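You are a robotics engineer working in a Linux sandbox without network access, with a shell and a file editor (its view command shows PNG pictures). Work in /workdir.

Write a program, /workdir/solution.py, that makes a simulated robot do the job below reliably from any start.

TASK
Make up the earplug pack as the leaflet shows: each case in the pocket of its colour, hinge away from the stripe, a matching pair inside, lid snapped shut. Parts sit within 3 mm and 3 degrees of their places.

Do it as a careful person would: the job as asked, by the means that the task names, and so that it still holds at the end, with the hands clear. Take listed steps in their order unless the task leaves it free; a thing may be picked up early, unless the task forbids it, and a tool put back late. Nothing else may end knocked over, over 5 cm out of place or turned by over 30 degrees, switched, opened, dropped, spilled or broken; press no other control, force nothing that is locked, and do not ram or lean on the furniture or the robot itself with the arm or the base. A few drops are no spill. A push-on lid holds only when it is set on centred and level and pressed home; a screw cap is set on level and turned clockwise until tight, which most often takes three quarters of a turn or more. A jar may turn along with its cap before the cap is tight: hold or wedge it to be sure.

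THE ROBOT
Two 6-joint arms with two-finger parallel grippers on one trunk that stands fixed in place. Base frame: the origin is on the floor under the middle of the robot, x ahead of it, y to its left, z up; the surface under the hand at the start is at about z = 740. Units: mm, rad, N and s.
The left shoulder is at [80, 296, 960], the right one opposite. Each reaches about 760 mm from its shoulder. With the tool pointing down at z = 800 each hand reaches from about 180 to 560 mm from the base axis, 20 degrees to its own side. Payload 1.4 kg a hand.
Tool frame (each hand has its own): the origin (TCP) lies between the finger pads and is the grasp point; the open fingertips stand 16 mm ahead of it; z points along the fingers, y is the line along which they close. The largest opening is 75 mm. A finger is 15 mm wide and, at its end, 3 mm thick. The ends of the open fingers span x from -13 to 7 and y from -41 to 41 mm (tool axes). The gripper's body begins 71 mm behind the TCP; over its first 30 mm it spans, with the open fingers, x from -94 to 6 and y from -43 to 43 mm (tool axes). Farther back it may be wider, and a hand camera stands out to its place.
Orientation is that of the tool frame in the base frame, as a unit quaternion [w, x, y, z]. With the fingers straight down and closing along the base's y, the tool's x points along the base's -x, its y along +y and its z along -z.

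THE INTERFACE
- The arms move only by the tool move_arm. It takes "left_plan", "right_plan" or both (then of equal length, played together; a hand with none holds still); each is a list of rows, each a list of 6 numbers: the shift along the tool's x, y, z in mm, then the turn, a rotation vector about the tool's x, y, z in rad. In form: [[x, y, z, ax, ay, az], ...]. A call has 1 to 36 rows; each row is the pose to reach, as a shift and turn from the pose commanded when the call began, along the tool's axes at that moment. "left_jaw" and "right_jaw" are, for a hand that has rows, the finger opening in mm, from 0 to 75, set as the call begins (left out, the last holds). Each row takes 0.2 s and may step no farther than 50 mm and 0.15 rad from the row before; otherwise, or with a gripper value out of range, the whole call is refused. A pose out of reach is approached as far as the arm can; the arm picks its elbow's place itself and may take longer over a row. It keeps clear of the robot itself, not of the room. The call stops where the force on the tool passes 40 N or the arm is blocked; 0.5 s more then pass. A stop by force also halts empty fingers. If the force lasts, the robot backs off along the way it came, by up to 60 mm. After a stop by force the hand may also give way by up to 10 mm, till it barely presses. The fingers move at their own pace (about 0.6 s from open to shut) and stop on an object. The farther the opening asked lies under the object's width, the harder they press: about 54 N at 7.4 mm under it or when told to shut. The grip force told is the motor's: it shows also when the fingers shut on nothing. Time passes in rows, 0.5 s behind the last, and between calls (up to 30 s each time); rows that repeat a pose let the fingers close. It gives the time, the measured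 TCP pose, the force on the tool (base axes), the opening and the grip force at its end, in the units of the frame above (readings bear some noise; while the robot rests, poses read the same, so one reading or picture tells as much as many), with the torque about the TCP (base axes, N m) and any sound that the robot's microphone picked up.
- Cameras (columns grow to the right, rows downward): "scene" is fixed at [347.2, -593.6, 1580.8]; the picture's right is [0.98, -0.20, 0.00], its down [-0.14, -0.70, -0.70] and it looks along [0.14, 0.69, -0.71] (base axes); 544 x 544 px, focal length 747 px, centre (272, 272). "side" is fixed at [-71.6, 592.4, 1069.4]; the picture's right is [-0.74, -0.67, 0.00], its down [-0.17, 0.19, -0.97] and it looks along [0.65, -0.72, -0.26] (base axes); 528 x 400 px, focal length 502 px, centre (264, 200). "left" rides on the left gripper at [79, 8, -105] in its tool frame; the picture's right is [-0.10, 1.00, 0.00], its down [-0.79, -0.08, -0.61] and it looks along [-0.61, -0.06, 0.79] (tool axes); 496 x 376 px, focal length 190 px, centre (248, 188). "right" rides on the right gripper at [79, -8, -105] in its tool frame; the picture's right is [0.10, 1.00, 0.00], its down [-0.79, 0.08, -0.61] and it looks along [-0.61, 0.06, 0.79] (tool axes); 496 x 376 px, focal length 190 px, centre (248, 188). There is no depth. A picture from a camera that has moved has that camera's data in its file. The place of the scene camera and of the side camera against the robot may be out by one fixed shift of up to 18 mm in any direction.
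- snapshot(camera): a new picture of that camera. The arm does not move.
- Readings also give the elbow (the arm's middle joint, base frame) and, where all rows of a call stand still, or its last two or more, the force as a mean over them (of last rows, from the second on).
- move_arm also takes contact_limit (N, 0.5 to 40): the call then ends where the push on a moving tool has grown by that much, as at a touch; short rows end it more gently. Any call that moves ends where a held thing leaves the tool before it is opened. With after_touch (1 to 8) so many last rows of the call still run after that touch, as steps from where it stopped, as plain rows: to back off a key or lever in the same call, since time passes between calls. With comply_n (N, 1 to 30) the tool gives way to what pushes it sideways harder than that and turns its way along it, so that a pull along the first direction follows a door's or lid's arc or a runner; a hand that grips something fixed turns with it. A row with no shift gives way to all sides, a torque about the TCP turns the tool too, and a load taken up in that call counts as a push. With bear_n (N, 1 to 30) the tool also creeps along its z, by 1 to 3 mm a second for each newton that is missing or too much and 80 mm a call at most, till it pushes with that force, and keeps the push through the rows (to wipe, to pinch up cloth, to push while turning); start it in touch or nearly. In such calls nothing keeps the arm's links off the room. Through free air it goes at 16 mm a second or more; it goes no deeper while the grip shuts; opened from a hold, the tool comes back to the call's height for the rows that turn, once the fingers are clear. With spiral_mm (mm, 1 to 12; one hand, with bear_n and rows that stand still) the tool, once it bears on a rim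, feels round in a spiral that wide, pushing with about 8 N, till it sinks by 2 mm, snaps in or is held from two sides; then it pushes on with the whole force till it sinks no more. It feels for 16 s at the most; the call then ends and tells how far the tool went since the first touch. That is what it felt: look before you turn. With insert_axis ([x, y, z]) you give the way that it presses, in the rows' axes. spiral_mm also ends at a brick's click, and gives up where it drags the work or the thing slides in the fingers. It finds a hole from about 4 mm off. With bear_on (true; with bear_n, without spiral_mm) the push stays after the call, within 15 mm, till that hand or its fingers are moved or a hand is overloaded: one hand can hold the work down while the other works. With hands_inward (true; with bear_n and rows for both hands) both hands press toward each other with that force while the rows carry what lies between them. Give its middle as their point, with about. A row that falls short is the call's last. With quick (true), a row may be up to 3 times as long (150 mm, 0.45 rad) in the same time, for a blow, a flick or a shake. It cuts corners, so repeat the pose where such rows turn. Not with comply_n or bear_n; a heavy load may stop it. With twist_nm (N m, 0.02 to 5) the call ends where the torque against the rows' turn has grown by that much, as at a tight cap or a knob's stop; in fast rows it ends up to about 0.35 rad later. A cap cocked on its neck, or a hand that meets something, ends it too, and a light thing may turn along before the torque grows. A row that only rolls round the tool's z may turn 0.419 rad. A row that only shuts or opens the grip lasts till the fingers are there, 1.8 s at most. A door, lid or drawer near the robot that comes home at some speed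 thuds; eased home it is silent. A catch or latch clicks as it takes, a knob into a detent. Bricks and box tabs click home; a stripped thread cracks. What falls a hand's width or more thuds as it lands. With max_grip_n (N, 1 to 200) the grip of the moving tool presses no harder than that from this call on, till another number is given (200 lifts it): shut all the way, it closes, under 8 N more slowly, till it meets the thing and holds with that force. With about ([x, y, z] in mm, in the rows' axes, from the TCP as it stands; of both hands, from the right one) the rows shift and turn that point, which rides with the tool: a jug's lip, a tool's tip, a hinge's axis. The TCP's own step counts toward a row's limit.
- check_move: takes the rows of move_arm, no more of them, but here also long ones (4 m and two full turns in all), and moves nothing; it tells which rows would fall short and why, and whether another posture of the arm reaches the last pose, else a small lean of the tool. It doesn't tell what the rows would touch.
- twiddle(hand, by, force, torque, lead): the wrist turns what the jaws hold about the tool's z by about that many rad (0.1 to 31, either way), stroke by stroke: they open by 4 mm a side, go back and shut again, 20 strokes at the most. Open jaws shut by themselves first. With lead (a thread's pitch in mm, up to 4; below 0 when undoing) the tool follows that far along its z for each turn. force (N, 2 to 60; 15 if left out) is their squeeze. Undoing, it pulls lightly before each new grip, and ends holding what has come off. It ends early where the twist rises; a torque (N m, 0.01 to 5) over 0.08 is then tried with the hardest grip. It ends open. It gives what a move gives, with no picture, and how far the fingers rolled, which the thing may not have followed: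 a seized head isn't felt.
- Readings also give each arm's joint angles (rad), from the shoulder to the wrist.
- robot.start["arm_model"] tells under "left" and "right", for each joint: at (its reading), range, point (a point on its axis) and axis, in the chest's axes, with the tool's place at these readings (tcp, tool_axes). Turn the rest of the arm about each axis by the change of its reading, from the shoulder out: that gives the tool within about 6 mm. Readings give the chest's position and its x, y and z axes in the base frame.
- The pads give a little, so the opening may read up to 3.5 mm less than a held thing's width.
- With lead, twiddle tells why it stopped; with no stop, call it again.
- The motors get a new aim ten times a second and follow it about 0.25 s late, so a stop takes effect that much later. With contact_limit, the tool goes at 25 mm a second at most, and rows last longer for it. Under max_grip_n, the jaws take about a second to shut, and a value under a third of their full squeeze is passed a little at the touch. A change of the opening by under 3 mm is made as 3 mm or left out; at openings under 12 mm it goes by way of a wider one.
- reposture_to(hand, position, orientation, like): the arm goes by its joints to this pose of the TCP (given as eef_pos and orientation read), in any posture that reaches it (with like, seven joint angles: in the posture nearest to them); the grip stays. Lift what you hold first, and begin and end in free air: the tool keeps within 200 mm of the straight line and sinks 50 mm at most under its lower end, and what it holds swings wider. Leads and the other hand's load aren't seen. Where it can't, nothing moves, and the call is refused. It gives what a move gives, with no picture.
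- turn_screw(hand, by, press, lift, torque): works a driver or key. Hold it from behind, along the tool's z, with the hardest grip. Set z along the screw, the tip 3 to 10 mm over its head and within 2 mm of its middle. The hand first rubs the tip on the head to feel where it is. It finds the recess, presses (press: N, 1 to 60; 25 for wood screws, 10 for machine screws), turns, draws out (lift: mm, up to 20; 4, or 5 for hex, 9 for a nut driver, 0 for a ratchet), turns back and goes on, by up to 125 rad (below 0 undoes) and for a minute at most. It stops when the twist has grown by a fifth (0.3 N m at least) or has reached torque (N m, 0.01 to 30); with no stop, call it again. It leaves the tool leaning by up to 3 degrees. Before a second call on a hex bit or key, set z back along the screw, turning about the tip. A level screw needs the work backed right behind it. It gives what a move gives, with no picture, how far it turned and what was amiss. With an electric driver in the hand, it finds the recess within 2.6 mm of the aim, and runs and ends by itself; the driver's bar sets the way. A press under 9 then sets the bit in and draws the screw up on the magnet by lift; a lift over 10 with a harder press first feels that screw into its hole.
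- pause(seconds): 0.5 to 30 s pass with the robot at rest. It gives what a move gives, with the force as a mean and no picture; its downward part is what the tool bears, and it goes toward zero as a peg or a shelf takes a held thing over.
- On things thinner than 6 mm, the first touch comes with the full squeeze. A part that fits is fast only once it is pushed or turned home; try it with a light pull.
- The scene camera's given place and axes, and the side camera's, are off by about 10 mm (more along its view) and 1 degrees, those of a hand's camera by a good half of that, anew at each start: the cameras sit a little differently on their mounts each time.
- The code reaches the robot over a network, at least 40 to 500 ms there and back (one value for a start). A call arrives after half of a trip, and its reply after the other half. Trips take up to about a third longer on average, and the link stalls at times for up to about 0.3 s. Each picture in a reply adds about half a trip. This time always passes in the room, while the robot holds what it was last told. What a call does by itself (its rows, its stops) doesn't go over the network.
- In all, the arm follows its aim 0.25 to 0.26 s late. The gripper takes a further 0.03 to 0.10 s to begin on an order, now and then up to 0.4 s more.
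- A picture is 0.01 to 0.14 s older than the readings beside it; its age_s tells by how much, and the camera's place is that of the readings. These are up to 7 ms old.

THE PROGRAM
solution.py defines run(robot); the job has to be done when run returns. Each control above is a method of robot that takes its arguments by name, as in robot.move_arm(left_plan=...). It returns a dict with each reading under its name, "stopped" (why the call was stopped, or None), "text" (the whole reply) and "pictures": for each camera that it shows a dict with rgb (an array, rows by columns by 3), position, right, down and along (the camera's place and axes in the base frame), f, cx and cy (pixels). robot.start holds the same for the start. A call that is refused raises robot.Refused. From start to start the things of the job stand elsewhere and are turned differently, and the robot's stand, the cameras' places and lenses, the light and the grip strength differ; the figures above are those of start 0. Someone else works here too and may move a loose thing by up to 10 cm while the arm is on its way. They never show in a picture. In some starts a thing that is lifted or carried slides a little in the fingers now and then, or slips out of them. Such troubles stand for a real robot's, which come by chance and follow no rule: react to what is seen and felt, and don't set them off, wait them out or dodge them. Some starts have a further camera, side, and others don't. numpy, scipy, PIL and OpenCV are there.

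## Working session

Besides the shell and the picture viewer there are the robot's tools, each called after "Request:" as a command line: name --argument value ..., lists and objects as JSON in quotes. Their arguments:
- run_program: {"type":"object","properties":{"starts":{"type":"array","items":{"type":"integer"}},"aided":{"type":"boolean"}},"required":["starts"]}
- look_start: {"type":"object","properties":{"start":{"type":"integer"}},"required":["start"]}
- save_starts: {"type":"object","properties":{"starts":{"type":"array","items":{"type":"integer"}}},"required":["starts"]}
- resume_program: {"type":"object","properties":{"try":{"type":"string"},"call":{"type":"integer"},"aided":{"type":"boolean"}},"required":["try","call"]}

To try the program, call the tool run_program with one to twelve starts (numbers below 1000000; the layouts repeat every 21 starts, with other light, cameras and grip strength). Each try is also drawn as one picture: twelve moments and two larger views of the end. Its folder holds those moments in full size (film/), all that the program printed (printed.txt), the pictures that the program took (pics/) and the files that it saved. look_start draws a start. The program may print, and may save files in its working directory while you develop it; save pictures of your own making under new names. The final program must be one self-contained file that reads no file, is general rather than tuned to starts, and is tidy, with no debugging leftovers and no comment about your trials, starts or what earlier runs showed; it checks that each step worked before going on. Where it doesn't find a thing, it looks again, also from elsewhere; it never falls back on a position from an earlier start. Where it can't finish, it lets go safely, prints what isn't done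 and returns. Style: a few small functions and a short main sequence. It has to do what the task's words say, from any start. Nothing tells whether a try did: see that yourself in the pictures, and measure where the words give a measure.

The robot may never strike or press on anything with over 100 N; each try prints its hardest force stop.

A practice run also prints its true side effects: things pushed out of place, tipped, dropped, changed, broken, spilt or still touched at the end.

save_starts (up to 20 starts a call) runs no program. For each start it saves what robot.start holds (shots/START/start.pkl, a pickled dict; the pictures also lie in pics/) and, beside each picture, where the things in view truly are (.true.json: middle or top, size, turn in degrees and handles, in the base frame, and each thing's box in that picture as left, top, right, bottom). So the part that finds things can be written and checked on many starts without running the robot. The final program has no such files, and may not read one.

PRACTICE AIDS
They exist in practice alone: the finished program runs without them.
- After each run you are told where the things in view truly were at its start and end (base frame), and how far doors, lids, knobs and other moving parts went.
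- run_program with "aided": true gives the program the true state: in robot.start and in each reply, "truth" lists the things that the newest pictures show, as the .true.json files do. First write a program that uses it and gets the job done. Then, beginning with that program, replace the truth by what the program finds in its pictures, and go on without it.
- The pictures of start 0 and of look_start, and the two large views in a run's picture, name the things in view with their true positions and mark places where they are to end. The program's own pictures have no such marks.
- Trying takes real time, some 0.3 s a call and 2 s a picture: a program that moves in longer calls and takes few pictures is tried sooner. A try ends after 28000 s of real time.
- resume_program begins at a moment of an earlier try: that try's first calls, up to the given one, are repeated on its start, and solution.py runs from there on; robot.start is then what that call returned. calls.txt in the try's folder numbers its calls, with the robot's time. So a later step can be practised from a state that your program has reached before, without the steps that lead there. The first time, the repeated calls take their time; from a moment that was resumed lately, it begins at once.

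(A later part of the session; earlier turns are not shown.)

View /workdir/runs/059_start2021/film.png

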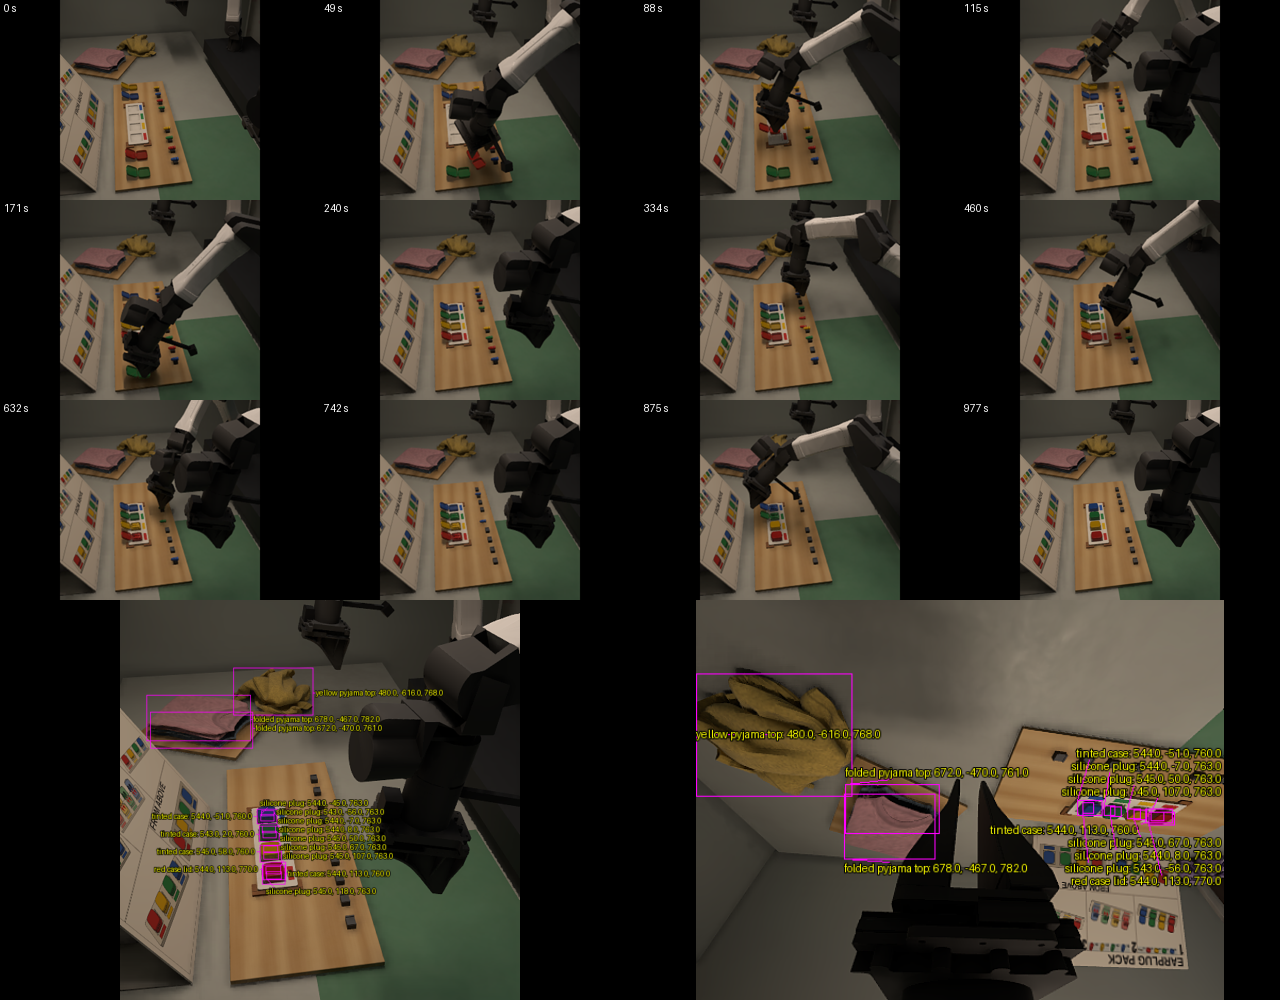

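```bash
cd /workdir && cat p6_hand.py
```

```text
# ---------------------------------------------------------------- picking, placing and shutting

TRAVEL, OVER_LIDS = 45.0, 64.0  # the fingertips' height on the way, and where they cross an open lid
HOVER = 10.0  # how far above its place a thing is lined up
OVER_RIM = 16.2  # the height at which fingers let plugs go: they have no room to open inside a case
LID_REACH = 37.7  # from a hinge to the fingers that touch the free edge of its lid


@dataclass
class Grip:
    """A way to hold a thing."""
    width: float  # the opening that the fingers read on it
    ready: float  # the opening on the way down to it
    release: float  # the opening that lets it go
    squeeze: float
    leeway: tuple  # how far from their place the fingertips may be
    pose: np.ndarray = None  # of the fingertips, on the thing


@dataclass
class Landing:
    """How a thing is lowered into its place."""
    fit: tuple  # how far from over its place it may be when it is lowered
    twist: float  # and by how many degrees it may be turned
    sink: float  # how far it is steered beyond its place
    leeway: tuple  # how far from its place it may be let go


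INTO_POCKET = Landing((1.0, 0.7, 3), 1.5, 2, (2.2, 2.0, 2.1))
ONTO_BOARD = Landing((1.0, 1.0, 3), 1.5, 0, (1.2, 1.6, 1.4))
INTO_CASE = Landing((0.9, 0.7, 3), 0.8, -0.2, (1.2, 0.9, 0.9))
GRIPS = {"case": Grip(34.3, 47, 44, 15, (2.5, 1.2, 0.9)), "wall": Grip(1.0, 15, 12, 10, (2.0, 1.5, 0.9)),
         "plug": Grip(10.7, 21, 14, 10, (1.8, 1.2, 0.8)), "pair": Grip(21.8, 39, 24.8, 10, (1.5, 1.0, 0.7))}


def grips(thing, anyhow=False):
    """The ways to hold a thing, the best first: across its middle and, on demand, by a wall or an end."""
    spots = [(thing.kind, (0, 0, 6.5) if thing.kind == "case" else (0, 0, -0.8), 0)]
    if anyhow and thing.kind == "case":
        spots += [("wall", (-16.7, 0, 6.5), np.pi / 2), ("wall", (0, 16.7, 6.5), 0), ("wall", (0, -16.7, 6.5), 0)]
    if anyhow and thing.kind == "plug":
        spots += [("plug", (-8, 0, -0.8), 0), ("plug", (7, 0, -0.8), 0)]
    leans = np.roll(np.radians([28, 33, 38, 43, 15, 5]), -thing.misses)
    for (name, middle, heading), flip, lean in product(spots, (0, np.pi), leans):
        yield replace(GRIPS[name], pose=flat_pose(*middle, heading + flip) @ pose((-3, 0, 0), hand_axes(lean)))


def clearance(scene, thing, points):
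    """How far points keep from all but one thing, on their way straight down."""
    bodies = [FIXTURE[part] for part in (TRAY_PART, *STAND_PARTS)]
    bodies += [apply(other.pose, other.corners())[part] for other in scene.known(but=thing) for part in other.parts()]
    gaps = [-cv2.pointPolygonTest(cv2.convexHull(body[:, :2].astype(np.float32)), (x, y), True)
            for body in bodies for x, y, z in points if z < body[:, 2].max()]
    return min(gaps + list(LEAFLET_FOOT + LEAFLET_SLOPE * points[:, 2] - points[:, 0]))


def free_grips(scene, thing, places, room, anyhow=False):
    """The grips for which the open hand has room when the thing lies at these places."""
    for grip in grips(thing, anyhow):
        hand = np.vstack(both_fingers(FINGER, grip.ready) + (PALM, HAND_CAMERA)) - FINGERTIP
        if all(clearance(scene, thing, apply(place @ grip.pose, hand)) > room for place in places):
            yield grip


def weights_for(leeway, heading=0.0, swing=np.zeros(6), twist=1.5):
    """Weighs a change of pose by its leeway, as it will stand after a swing has undone its height."""
    shear = np.eye(6) - np.outer(swing * [1, 1, 0, 1, 1, 1], np.eye(6)[2])
    return np.kron(np.eye(2), turn([0, 0, -heading])) @ shear / np.array([*leeway, *np.radians([2.5, 3, twist])])[:, None]


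def rise(arm, height=TRAVEL):
    if arm.tips[2, 3] < height - 8:
        arm.go(at_height(arm.tips, height), pace=10)


def travel(arm, target, height=TRAVEL, **options):
    """Rises, then goes over to a pose above the target."""
    rise(arm)
    arm.go(at_height(target, height), **options)


def settle(arm, aim, weights):
    """Corrects the hand until it is where aim(), which looks anew each time, wants it."""
    for tries in range(10):
        change = difference(aim(), arm.tips)
        if np.abs(weights @ change).max() < 1 + 0.1 * tries:
            return
        arm.nudge(change, weights)
    raise Trouble(f"the {arm.side} hand doesn't get to its place")


def holds(arm, grip):
    return abs(arm.opening - grip.width) < 2.5


def pick(arm, thing, grip):
    """Grips a thing. Gives the grip as it has turned out."""
    def aim():
        view = arm.look()
        if thing.kind == "case":
            seen, match = fit_lying(view, thing)
            if match < 0.45:
                raise Trouble(f"the {thing} isn't where it was")
            thing.pose = seen.pose
        return thing.pose @ grip.pose

    travel(arm, thing.pose @ grip.pose, opening=grip.ready)
    before = thing.pose
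    sight(arm.look(), thing, arm.scene)
    change = difference(thing.pose, before)
    if thing.lost or thing.on_lid or np.linalg.norm(change[:3]) > 6 or abs(change[5]) > 0.3:
        thing.lost |= thing.kind != "plug"
        raise Trouble(f"the {thing} isn't where it was")
    thing.misses += 1
    arm.go(shifted(thing.pose @ grip.pose, [0, 0, 1]), pace=8)
    settle(arm, aim, weights_for(grip.leeway, yaw_of(arm.tips)))
    square = flat_pose(*grip.pose[:3, 3], yaw_of(grip.pose))
    offset = inverse(thing.pose @ square) @ arm.tips
    arm.set_fingers(0, rows=6, max_grip_n=grip.squeeze)
    thing.spots = np.clip(thing.spots, -PLUG_RADIUS, PLUG_RADIUS)
    if not holds(arm, grip):
        arm.set_fingers(grip.ready)
        raise Trouble(f"the fingers missed the {thing}")
    thing.misses = 0
    return replace(grip, pose=square @ pose(offset[:3, 3] * [1, 0, 1], hand_axes(np.arctan2(offset[0, 2], -offset[2, 2]))))


def look_at_held(arm, thing, grip):
    """Looks how a thing lies in the fingers, in case that it has slid. Gives their pose on it."""
    thing.pose = arm.tips @ inverse(grip.pose)
    view = arm.look()
    if not holds(arm, grip):
        raise Trouble(f"the {thing} has slipped out")
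    thing.pose = arm.tips @ inverse(grip.pose)
    if thing.kind == "case" or thing.pose[0, 3] < -30:
        twist = 0.02 if thing.kind == "case" else 0.003
        thing.pose = fit_thing([view], thing, [0.15, 0.3, 1.0, 0.003, 0.02, twist, 0.005])[0].pose
    return inverse(thing.pose) @ arm.tips


def let_go(arm, thing, grip, place):
    arm.set_fingers(grip.release)
    thing.pose = place
    arm.lower(-8)
    rise(arm)


def set_down(arm, thing, grip, place):
    """Sets a held thing down on the bare board."""
    target = place @ grip.pose
    travel(arm, target)
    with suppress(Trouble):
        look_at_held(arm, thing, grip)
    arm.go(shifted(target, [0, 0, 5]), pace=8)
    arm.lower(arm.tips[2, 3] - target[2, 3] + 4 * (thing.kind == "case"))  # let go early, a case would rock over
    let_go(arm, thing, grip, place)


def land(arm, thing, grip, aim, landing):
    """Lines a held thing up over its place and lowers it, till the fingertips are at aim(hold)."""
    def above():
        return shifted(moved_by(aim(look_at_held(arm, thing, grip)), swing * (HOVER - 2)), [0, 0, 2])

    swing = arm.swing(arm.joints_for(aim(grip.pose), arm.joints)[0])
    travel(arm, moved_by(aim(grip.pose), swing * HOVER))
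    for tries in range(8):
        leeway = np.array(landing.leeway) * (1 + 0.08 * tries)
        arm.go(above(), pace=8)
        settle(arm, above, weights_for(landing.fit, swing=swing, twist=landing.twist))
        gap = arm.tips[2, 3] - aim(inverse(thing.pose) @ arm.tips)[2, 3]
        for _ in range(3):
            arm.lower(gap + landing.sink)
            *aside, gap = -difference(aim(look_at_held(arm, thing, grip)), arm.tips)[:3]
            if gap < leeway[2]:
                break
        if np.all(np.abs([*aside, gap]) < leeway):
            return
    raise Trouble(f"the {thing} doesn't go down into its place")


def put(arm, thing, grip, goal):
    """Puts a held thing at goal(): a case into its pocket, or plugs onto the board or into a case."""
    if thing.kind == "case":
        land(arm, thing, grip, lambda hold: goal() @ hold, INTO_POCKET)
        arm.press((-7, 0, 1))  # takes up the play now, or shutting the lid would jolt the plugs
    elif goal()[2, 3] < TRAY_TOP:
        land(arm, thing, grip, lambda hold: goal() @ hold, ONTO_BOARD)
    else:
        travel(arm, flat_pose(-45, goal()[1, 3], 0) @ grip.pose)
        grip = replace(grip, pose=look_at_held(arm, thing, grip))
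        land(arm, thing, grip, lambda hold: at_height(goal() @ hold, OVER_RIM), INTO_CASE)
    let_go(arm, thing, grip, goal())


def rock_back(arm, case):
    """Brings a case that lies on its lid back onto its base, by pressing its raised floor down."""
    arm.look()
    for point in ((2, 0, 32), (-1, 0, 16), (-5, 0, 6.5)):
        arm.go(pose(apply(case.pose, point), arm.tips[:3, :3]), pace=4)
    case.on_lid = 0
    rise(arm)


def lid_path(case, lean):
    """Poses for the fingers, whose near edges push a lid's free edge up and towards its hinge.

    Pushed so, the case stays down in its pocket. Once the lid lies along the fingers, their tips
    carry it on round until it is flat."""
    outward = np.exp(1j * lean)
    run_up = LID_REACH * np.exp(1j * (np.pi - LID_OPEN)) + outward * np.array([7 - 19j, 6 - 16j, 4.5 - 13j, 2.5 - 9.5j, -5.5j, -3 - 1.5j])
    sweep = (LID_REACH - 3.5) * np.exp(1j * np.linspace(np.radians(39), lean + np.radians(81), 14)) - 2
    tips = np.append(run_up, sweep) - 10j * outward
    carry_on = abs(tips[-1] + 2) * np.exp(1j * np.linspace(np.angle(tips[-1] + 2), np.radians(162), 8)[1:]) - 2
    return [case.pose @ pose(HINGE + (tip.real, 0, tip.imag), hand_axes(lean)) for tip in np.append(tips, carry_on)]


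def shut_lid(arm, path):
    """Swings a lid over and, without letting it spring back, presses it home till it clicks."""
    def aim():
        arm.look()
        return path[0]

    rise(arm, OVER_LIDS + 3)
    travel(arm, path[0], OVER_LIDS, opening=14)
    with suppress(Trouble):
        arm.look()
    arm.go(shifted(path[0], [1, 0, 10]), pace=8)
    arm.go(aim(), pace=4)
    settle(arm, aim, weights_for((2, 2, 2)))
    clicks = arm.clicks
    arm.trace(path[1:], touching=True)
    for force in (7, 11, 16, 22):
        if arm.clicks == clicks and arm.tips[2, 3] > 19:
            arm.press((0, 0, -force))
    arm.lower(-8)
    arm.go(shifted(arm.tips, [-8, 0, 28]), pace=8)
```

```bash
cd /workdir && cat t67.py; echo ------; cat t82.py; echo -----; cat t83.py; echo ----; cat hooks.py; echo; cat build.sh
```

```text
"""state of every case at: release (fill), and the end; and the lid's pieces"""
from show import *
import re
def snap(T,B):
    out={}
    for u in T or []:
        if u['name']=='pack tray': out['tray']=np.r_[np.subtract(u['centre'],B)[:2]-[30,0],u['yaw']+90]
    for c in [u for u in T or [] if u['name']=='tinted case']:
        cb=np.array(c['centre'])-B
        if abs(cb[0]-35)>4 or abs(cb[1])>90: continue
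        k=3-int(round((cb[1]+82.5)/55));o=np.array([35,POCKET_YS[k]])
        ps=sorted(([*(np.subtract(u['centre'],B)[:2]-o),(u['yaw']+180)%180-90,u['tilt']] for u in T if u['name']=='silicone plug' and np.abs(np.subtract(u['centre'],c['centre'])[:2]).max()<15 and u['centre'][2]-c['centre'][2]<4.5),key=lambda p:-p[1])
        out['c',k]=np.r_[cb[:2]-o,c['yaw']+90]
        if len(ps)==2: out[k]=np.array(ps,float)
    return out
def course(run):
    L=load(run);B=[np.array(u['centre']) for d in L for u in d.get('truth') or [] if u['name']=='earplug board'][0]
    return [(d.get('look') or d['n'],d.get('peek'),snap(d['truth'],B),d['tips']) for d in L if 'look' in d or 'peek' in d]
def marks(run):
    n=0;o=[]
    for l in open(f'runs/{run}/log.txt'):
        m=re.match(r' *(\d+) ',l)
        if m: n=int(m.group(1))
        if l[0].isupper(): o.append((n,l.split()))
    return o
def runs(pres): return [f.split('/')[-2] for p in pres for f in sorted(glob.glob(f'runs/{p}*/log.pkl'))]
fmt=lambda P:' '.join('(%2d %4.1f %2d%s)'%(p[0],p[1],p[2],' r%d'%p[3] if p[3]>5 else '') for p in P)
if __name__=='__main__':
  A=[];Z=[]
  for run in runs(sys.argv[1:]):
    C=course(run);M=marks(run);first=[n for n,w in M if w[0]=='PLAN_LID'][0];ok=True
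    for k in range(4):
        n0=[n for n,w in M if w[0]=='LET_GO' and w[2:4]==[COLOURS[k],'pair']][-1]
        tp=[t for n,_,s,t in C if n<=n0][-1];h=[s for n,_,s,t in C if n<=n0][-1]
        a=[s for n,_,s,t in C if n>n0 and k in s][0];b=[s for n,_,s,t in C if n<=first and k in s][-1];e=[s for n,_,s,t in C if k in s][-1]
        err=np.hypot(e[k][:,0]-e['c',k][0],e[k][:,1]-e['c',k][1]-[6.75,-6.75]);bad=(err>3)|(np.abs(e[k][:,2])>3.4);ok&=not bad.any()
        A.append([a[k],b[k],e[k]]);Z.append([a['c',k],b['c',k],e['c',k]])
        print(run[-4:],k,'z%.1f r%4.1f'%(tp[2,3],np.degrees(tp[2,1])),fmt(a[k]),'|',fmt(b[k]) if (a[k]!=b[k]).any() else '=','|',fmt(e[k]),'c',a['c',k][:2],e['c',k][:2],'BAD' if bad.any() else '')
  A=np.array(A);Z=np.array(Z)
  for i,t in enumerate(('release','before lids','end')): print(t,'x %.1f±%.1f'%(A[:,i,:,0].mean(),A[:,i,:,0].std()),'y',A[:,i,:,1].mean(0),A[:,i,:,1].std(0),'yaw %.1f±%.1f'%(A[:,i,:,2].mean(),A[:,i,:,2].std()),'rolled',(A[:,i,:,3]>20).sum(),'case',Z[:,i].mean(0),Z[:,i].std(0))
------
"""tray and cases before and after each lid"""
from t67 import *
for run in runs(sys.argv[1:]):
    try: C=course(run);M=marks(run);lids=[n for n,w in M if w[0]=='PLAN_LID'][:4]
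    except Exception as e: continue
    if len(lids)<4: continue
    L=load(run);T=[(d['look'],d['tray'],d['side']) for d in L if 'look' in d]
    out=[]
    for i,n1 in enumerate([lids[0]]+[ (lids+[10**6])[j+1] for j in range(4)]):
        st={}
        for n,_,s,t in C:
            if n<=n1: st.update(s)
        tr=[t for n,t,_ in T if n<=n1][-1]
        rolls=''.join('.LRB'[(st[k][0,3]>20)+2*(st[k][1,3]>20)] for k in range(4))
        out.append('T%4.1f,%4.1f,%4.1f c%s %s'%(tr[0,3],tr[1,3],np.degrees(yaw_of(tr)),''.join('%+d'%round(st['c',k][1]*2) for k in range(4)),rolls))
    sides=''.join([s for n,_,s in T if n>n0+2][0][0] for n0 in lids)
    print(run[-4:],sides,' | '.join(out))
-----
"""tray x (vision) at every checkpoint"""
from t67 import *
A=[]
for run in runs(sys.argv[1:]):
    try: M=marks(run);L=load(run)
    except Exception as e: continue
    T=[(d['look'],d['tray']) for d in L if 'look' in d]
    cp=[int(w[1]) for n,w in M if w[0]=='CHECKPOINT'][:12]
    if len(cp)<12: continue
    xs=[T[3][1][0,3]]+[[t for n,t in T if n<=c][-1][0,3] for c in cp];A.append(xs)
    print(run[-4:],' '.join('%5.1f'%x+(' |' if i%4==0 else '') for i,x in enumerate(xs)))
print('mean',np.mean(A,0).round(2))
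----


# ---------------------------------------------------------------- development hooks
import pickle, time, traceback, os
np.set_printoptions(precision=1, suppress=True, linewidth=220)
_LOG, _F, _T = [], open("log.txt", "w"), {"n": 0, "truth": None, "calls": 0}
def note(*a): print(*a, file=_F, flush=True)
def _ps(T):
    return f"({T[0,3]:.1f},{T[1,3]:.1f},{T[2,3]:.1f}|r{np.degrees(np.arcsin(T[2,1])):.1f} p{np.degrees(np.arctan2(-T[2,0],abs(T[2,2]))):.1f} y{np.degrees(yaw_of(T)):.1f})"
def _d(e): return f"{e[:3]}{np.degrees(e[3:])}"
_play = Arm.play
def play(self, commands, opening=None, **o):
    q0, t0 = self.joints, self.tips
    try: _play(self, commands, opening, **o)
    finally:
        r = self.reading
        _LOG.append(dict(side=self.side, q0=q0, q=self.joints, cmd=np.array(commands), tips=self.tips, n=_T["calls"], f=r[self.side + "_force"], m=r[self.side + "_wrist_torque"], w=self.opening, text=r["text"][-300:]))
        extra = {k: v for k, v in r.items() if not k.startswith(("left", "right", "chest")) and k not in ("text", "pictures", "clock", "truth", "arm_model") and v}
        note(f" {_T['calls']:3d} {self.side[0]} {len(commands)}r {_ps(self.tips)} dq{((commands[-1]-q0)*1e3).round().astype(int)} miss{((commands[-1]-self.joints)*1e3).round().astype(int)} w{self.opening:.1f} F{np.array(r[self.side+'_force']).round().astype(int)}", extra or "")
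Arm.play = play
class _Robot:
    def __init__(s, r): s.r, s.start, s.Refused = r, r.start, r.Refused
    def __getattr__(s, name):
        def call(**k):
            out = getattr(s.r, name)(**k); _T["calls"] += 1
            if name == "snapshot": _T["truth"] = out.get("truth")
            if name == "pause": note(f" {_T['calls']:3d} pause", out.get("heard") or "")
            return out
        return call
_snap = Arm.snapshot
def snapshot(self):
    v = _snap(self); v.n = _T["calls"]; _T["creep"] = np.linalg.norm(apply(v.camera, self.tool_from_camera) - self.reading[self.side + "_eef_pos"]); return v
Arm.snapshot = snapshot
_fc = fit_camera
def fit_camera(view, tray, root, doubt):
    out = _fc(view, tray, root, doubt); _T["cam"] = f"sh {out[1]:.2f} chi {np.linalg.norm(out[0][:6]):.1f} tray{tray[:2,3]}"; return out
_look = Arm.look
def look(self, *a, **k):
    before = self.tips
    try: v = _look(self, *a, **k)
    except Trouble: note("     look failed", _T.get("cam")); raise
    note(f" {_T['calls']:3d} look {_ps(self.tips)} jump{(self.tips-before)[:3,3]} {_T['cam']} c{_T['creep']:.1f}")
    _LOG.append(dict(look=_T["calls"], side=self.side, camera=v.camera, mount=self.mount, w=self.opening, q=self.joints, tips=self.tips, truth=_T["truth"], clutter=[(t.kind, t.colour, t.pose, t.lid) for t in self.scene.known()], tray=self.scene.tray))
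    return v
Arm.look = look
_ft = fit_thing
def _true(t):
    T = [u for u in (_T["truth"] or {}) if isinstance(u, dict) and u["name"].endswith("plug" if t.kind == "pair" else t.kind)] if not isinstance(_T["truth"], dict) else []
    B = [u for u in (_T["truth"] or []) if u["name"] == "earplug board"]
    if B: _T["board"] = np.array(B[0]["centre"])
    if not T or "board" not in _T: return ""
    T = sorted(T, key=lambda u: np.linalg.norm(u["centre"] - _T["board"] - t.pose[:3, 3])); u = T[0]
    if t.kind == "pair": return "TRUE " + " ".join(f"{u['centre'] - _T['board']} t{u['tilt']} y{u['yaw'] + 90:.0f}" for u in T[:2])
    return f"TRUE {u['centre'] - _T['board'] - [0, 0, 5.2 * (t.kind == 'case')]} t{u['tilt']} y{u['yaw'] + 90:.0f}"
def fit_thing(views, thing, spread):
    t, share = _ft(views, thing, spread); view = views[-1]
    if not _T.get("quiet"):
        note(f"       {t} {_ps(t.pose)} d{(t.pose-thing.pose)[:3,3]} lid {np.degrees(t.lid):.0f} sh {share:.2f} ov {overlap(view, t):.2f}", _true(t))
        _LOG.append(dict(fit=getattr(view, "n", 0), camera=view.camera, thing=(t.kind, t.colour, t.pose, t.lid, False, False, False, t.spots), was=thing.pose))
    return t, share
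_st = candidates
def candidates(*a):
    _T["quiet"] = True; out = _st(*a); _T["quiet"] = False
    for t, m in sorted(out, key=lambda f: -f[1])[:1] + sorted((f for f in out if f[0].on_lid), key=lambda f: -f[1])[:1]: note(f"       spot {t} {_ps(t.pose)} {m:.2f}", f"ON LID {np.degrees(t.on_lid):.0f}" if t.on_lid else "")
    return out
def _trace(name):
    f = globals().get(name)
    def g(*a, **k):
        note(name.upper(), *[getattr(x, "side", None) or (_ps(x) if isinstance(x, np.ndarray) and x.shape == (4, 4) else str(x)) for x in a if isinstance(x, (Arm, Thing, str, np.ndarray))])
        try: return f(*a, **k)
        except Trouble as e:
            if not hasattr(e, "told"): note("TROUBLE in", name, e); e.told = 1
            raise
    g.nm = name
    if f: globals()[name] = g
for _n in "pick put pair_up let_go rock_back set_down search plan_lid inspect survey seat_case fill_case shut_case confirm_case".split(): _trace(_n)
def tr(arm, case, tag):
    T = _T["truth"]
    if not T or "board" not in _T: return
    b = _T["board"]
    lid = [u for u in T if u["name"] == case.colour + " case lid"]
    cs = [u for u in T if u["name"] == "tinted case"]
    c = min(cs, key=lambda u: np.linalg.norm(u["centre"] - b - case.pose[:3, 3]))
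    t = ([u for u in T if u["name"] == "pack tray"] + [dict(centre=b, yaw=-90)])[0]
    ps = [u for u in T if u["name"] == "silicone plug" and np.abs(np.subtract(u["centre"], c["centre"])).max() < 25]
    f = (inverse(case.pose) @ arm.tips)[:3, 3]
    note("  TR", tag, case.colour, "f", f, "lid", lid[0]["now"] if lid else None, "case", c["centre"] - b, c["yaw"] + 90, c["tilt"], "tray", (t["centre"] - b)[:2], t["yaw"] + 90, *[f"P{np.subtract(u['centre'], c['centre'])}{u['yaw'] + 90:.0f},{u['tilt']}" for u in ps])
    return lid[0]["now"] if lid else None, c["tilt"], c["centre"][2] - b[2]
def checkpoint(arms):
    state = [{k: v for k, v in vars(a).items() if k not in ("robot", "scene", "chain")} for a in arms]
    sc = arms[0].scene
    pickle.dump((state, [vars(a.chain) for a in arms], [vars(t) for t in sc.things], sc.pocket_ys, sc.tray), open(f"state{_T['calls']}.pkl", "wb"))
    note("CHECKPOINT", _T["calls"])
def restore(robot, path):
    state, chains, things, ys, tray = pickle.load(open(path, "rb"))
    scene = Scene(); scene.pocket_ys, scene.tray = ys, tray; arms = []
    for t, v in zip(scene.things, things): vars(t).update(v)
    for s, c in zip(state, chains):
        a = Arm.__new__(Arm); vars(a).update(s); a.robot, a.scene, a.chain = robot, scene, Chain.__new__(Chain); vars(a.chain).update(c); arms.append(a)
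    return arms
_fm = fit_mount
def fit_mount(*a):
    out = _fm(*a); note("  mount share", round(out[1], 2), _d(difference(out[0], a[0]))); return out
_pi = plugs_in
def plugs_in(*a):
    out = _pi(*a); note("  PLUGS", np.array(out)); return out
_at = attempt
def attempt(step, arms, subject, *a):
    out = _at(step, arms, subject, *a)
    if isinstance(subject, str):
        tr(arms[0], arms[0].scene.cases[subject], getattr(step, "nm", "")); checkpoint(arms)
    return out
_run = run
def run(robot):
    try: _run(_Robot(robot))
    except Exception: note(traceback.format_exc()); print(traceback.format_exc()[-300:])
    finally: pickle.dump(_LOG, open("log.pkl", "wb"))

#!/bin/sh
# ./build.sh [final] : concatenates the parts into solution.py
cd /workdir
cat p1_geom.py p2_shapes.py p3_view.py p4_find.py p5_arm.py p6_hand.py p7_task.py > solution.py
[ "$1" = final ] || cat $1 hooks.py >> solution.py
python -m py_compile solution.py
```

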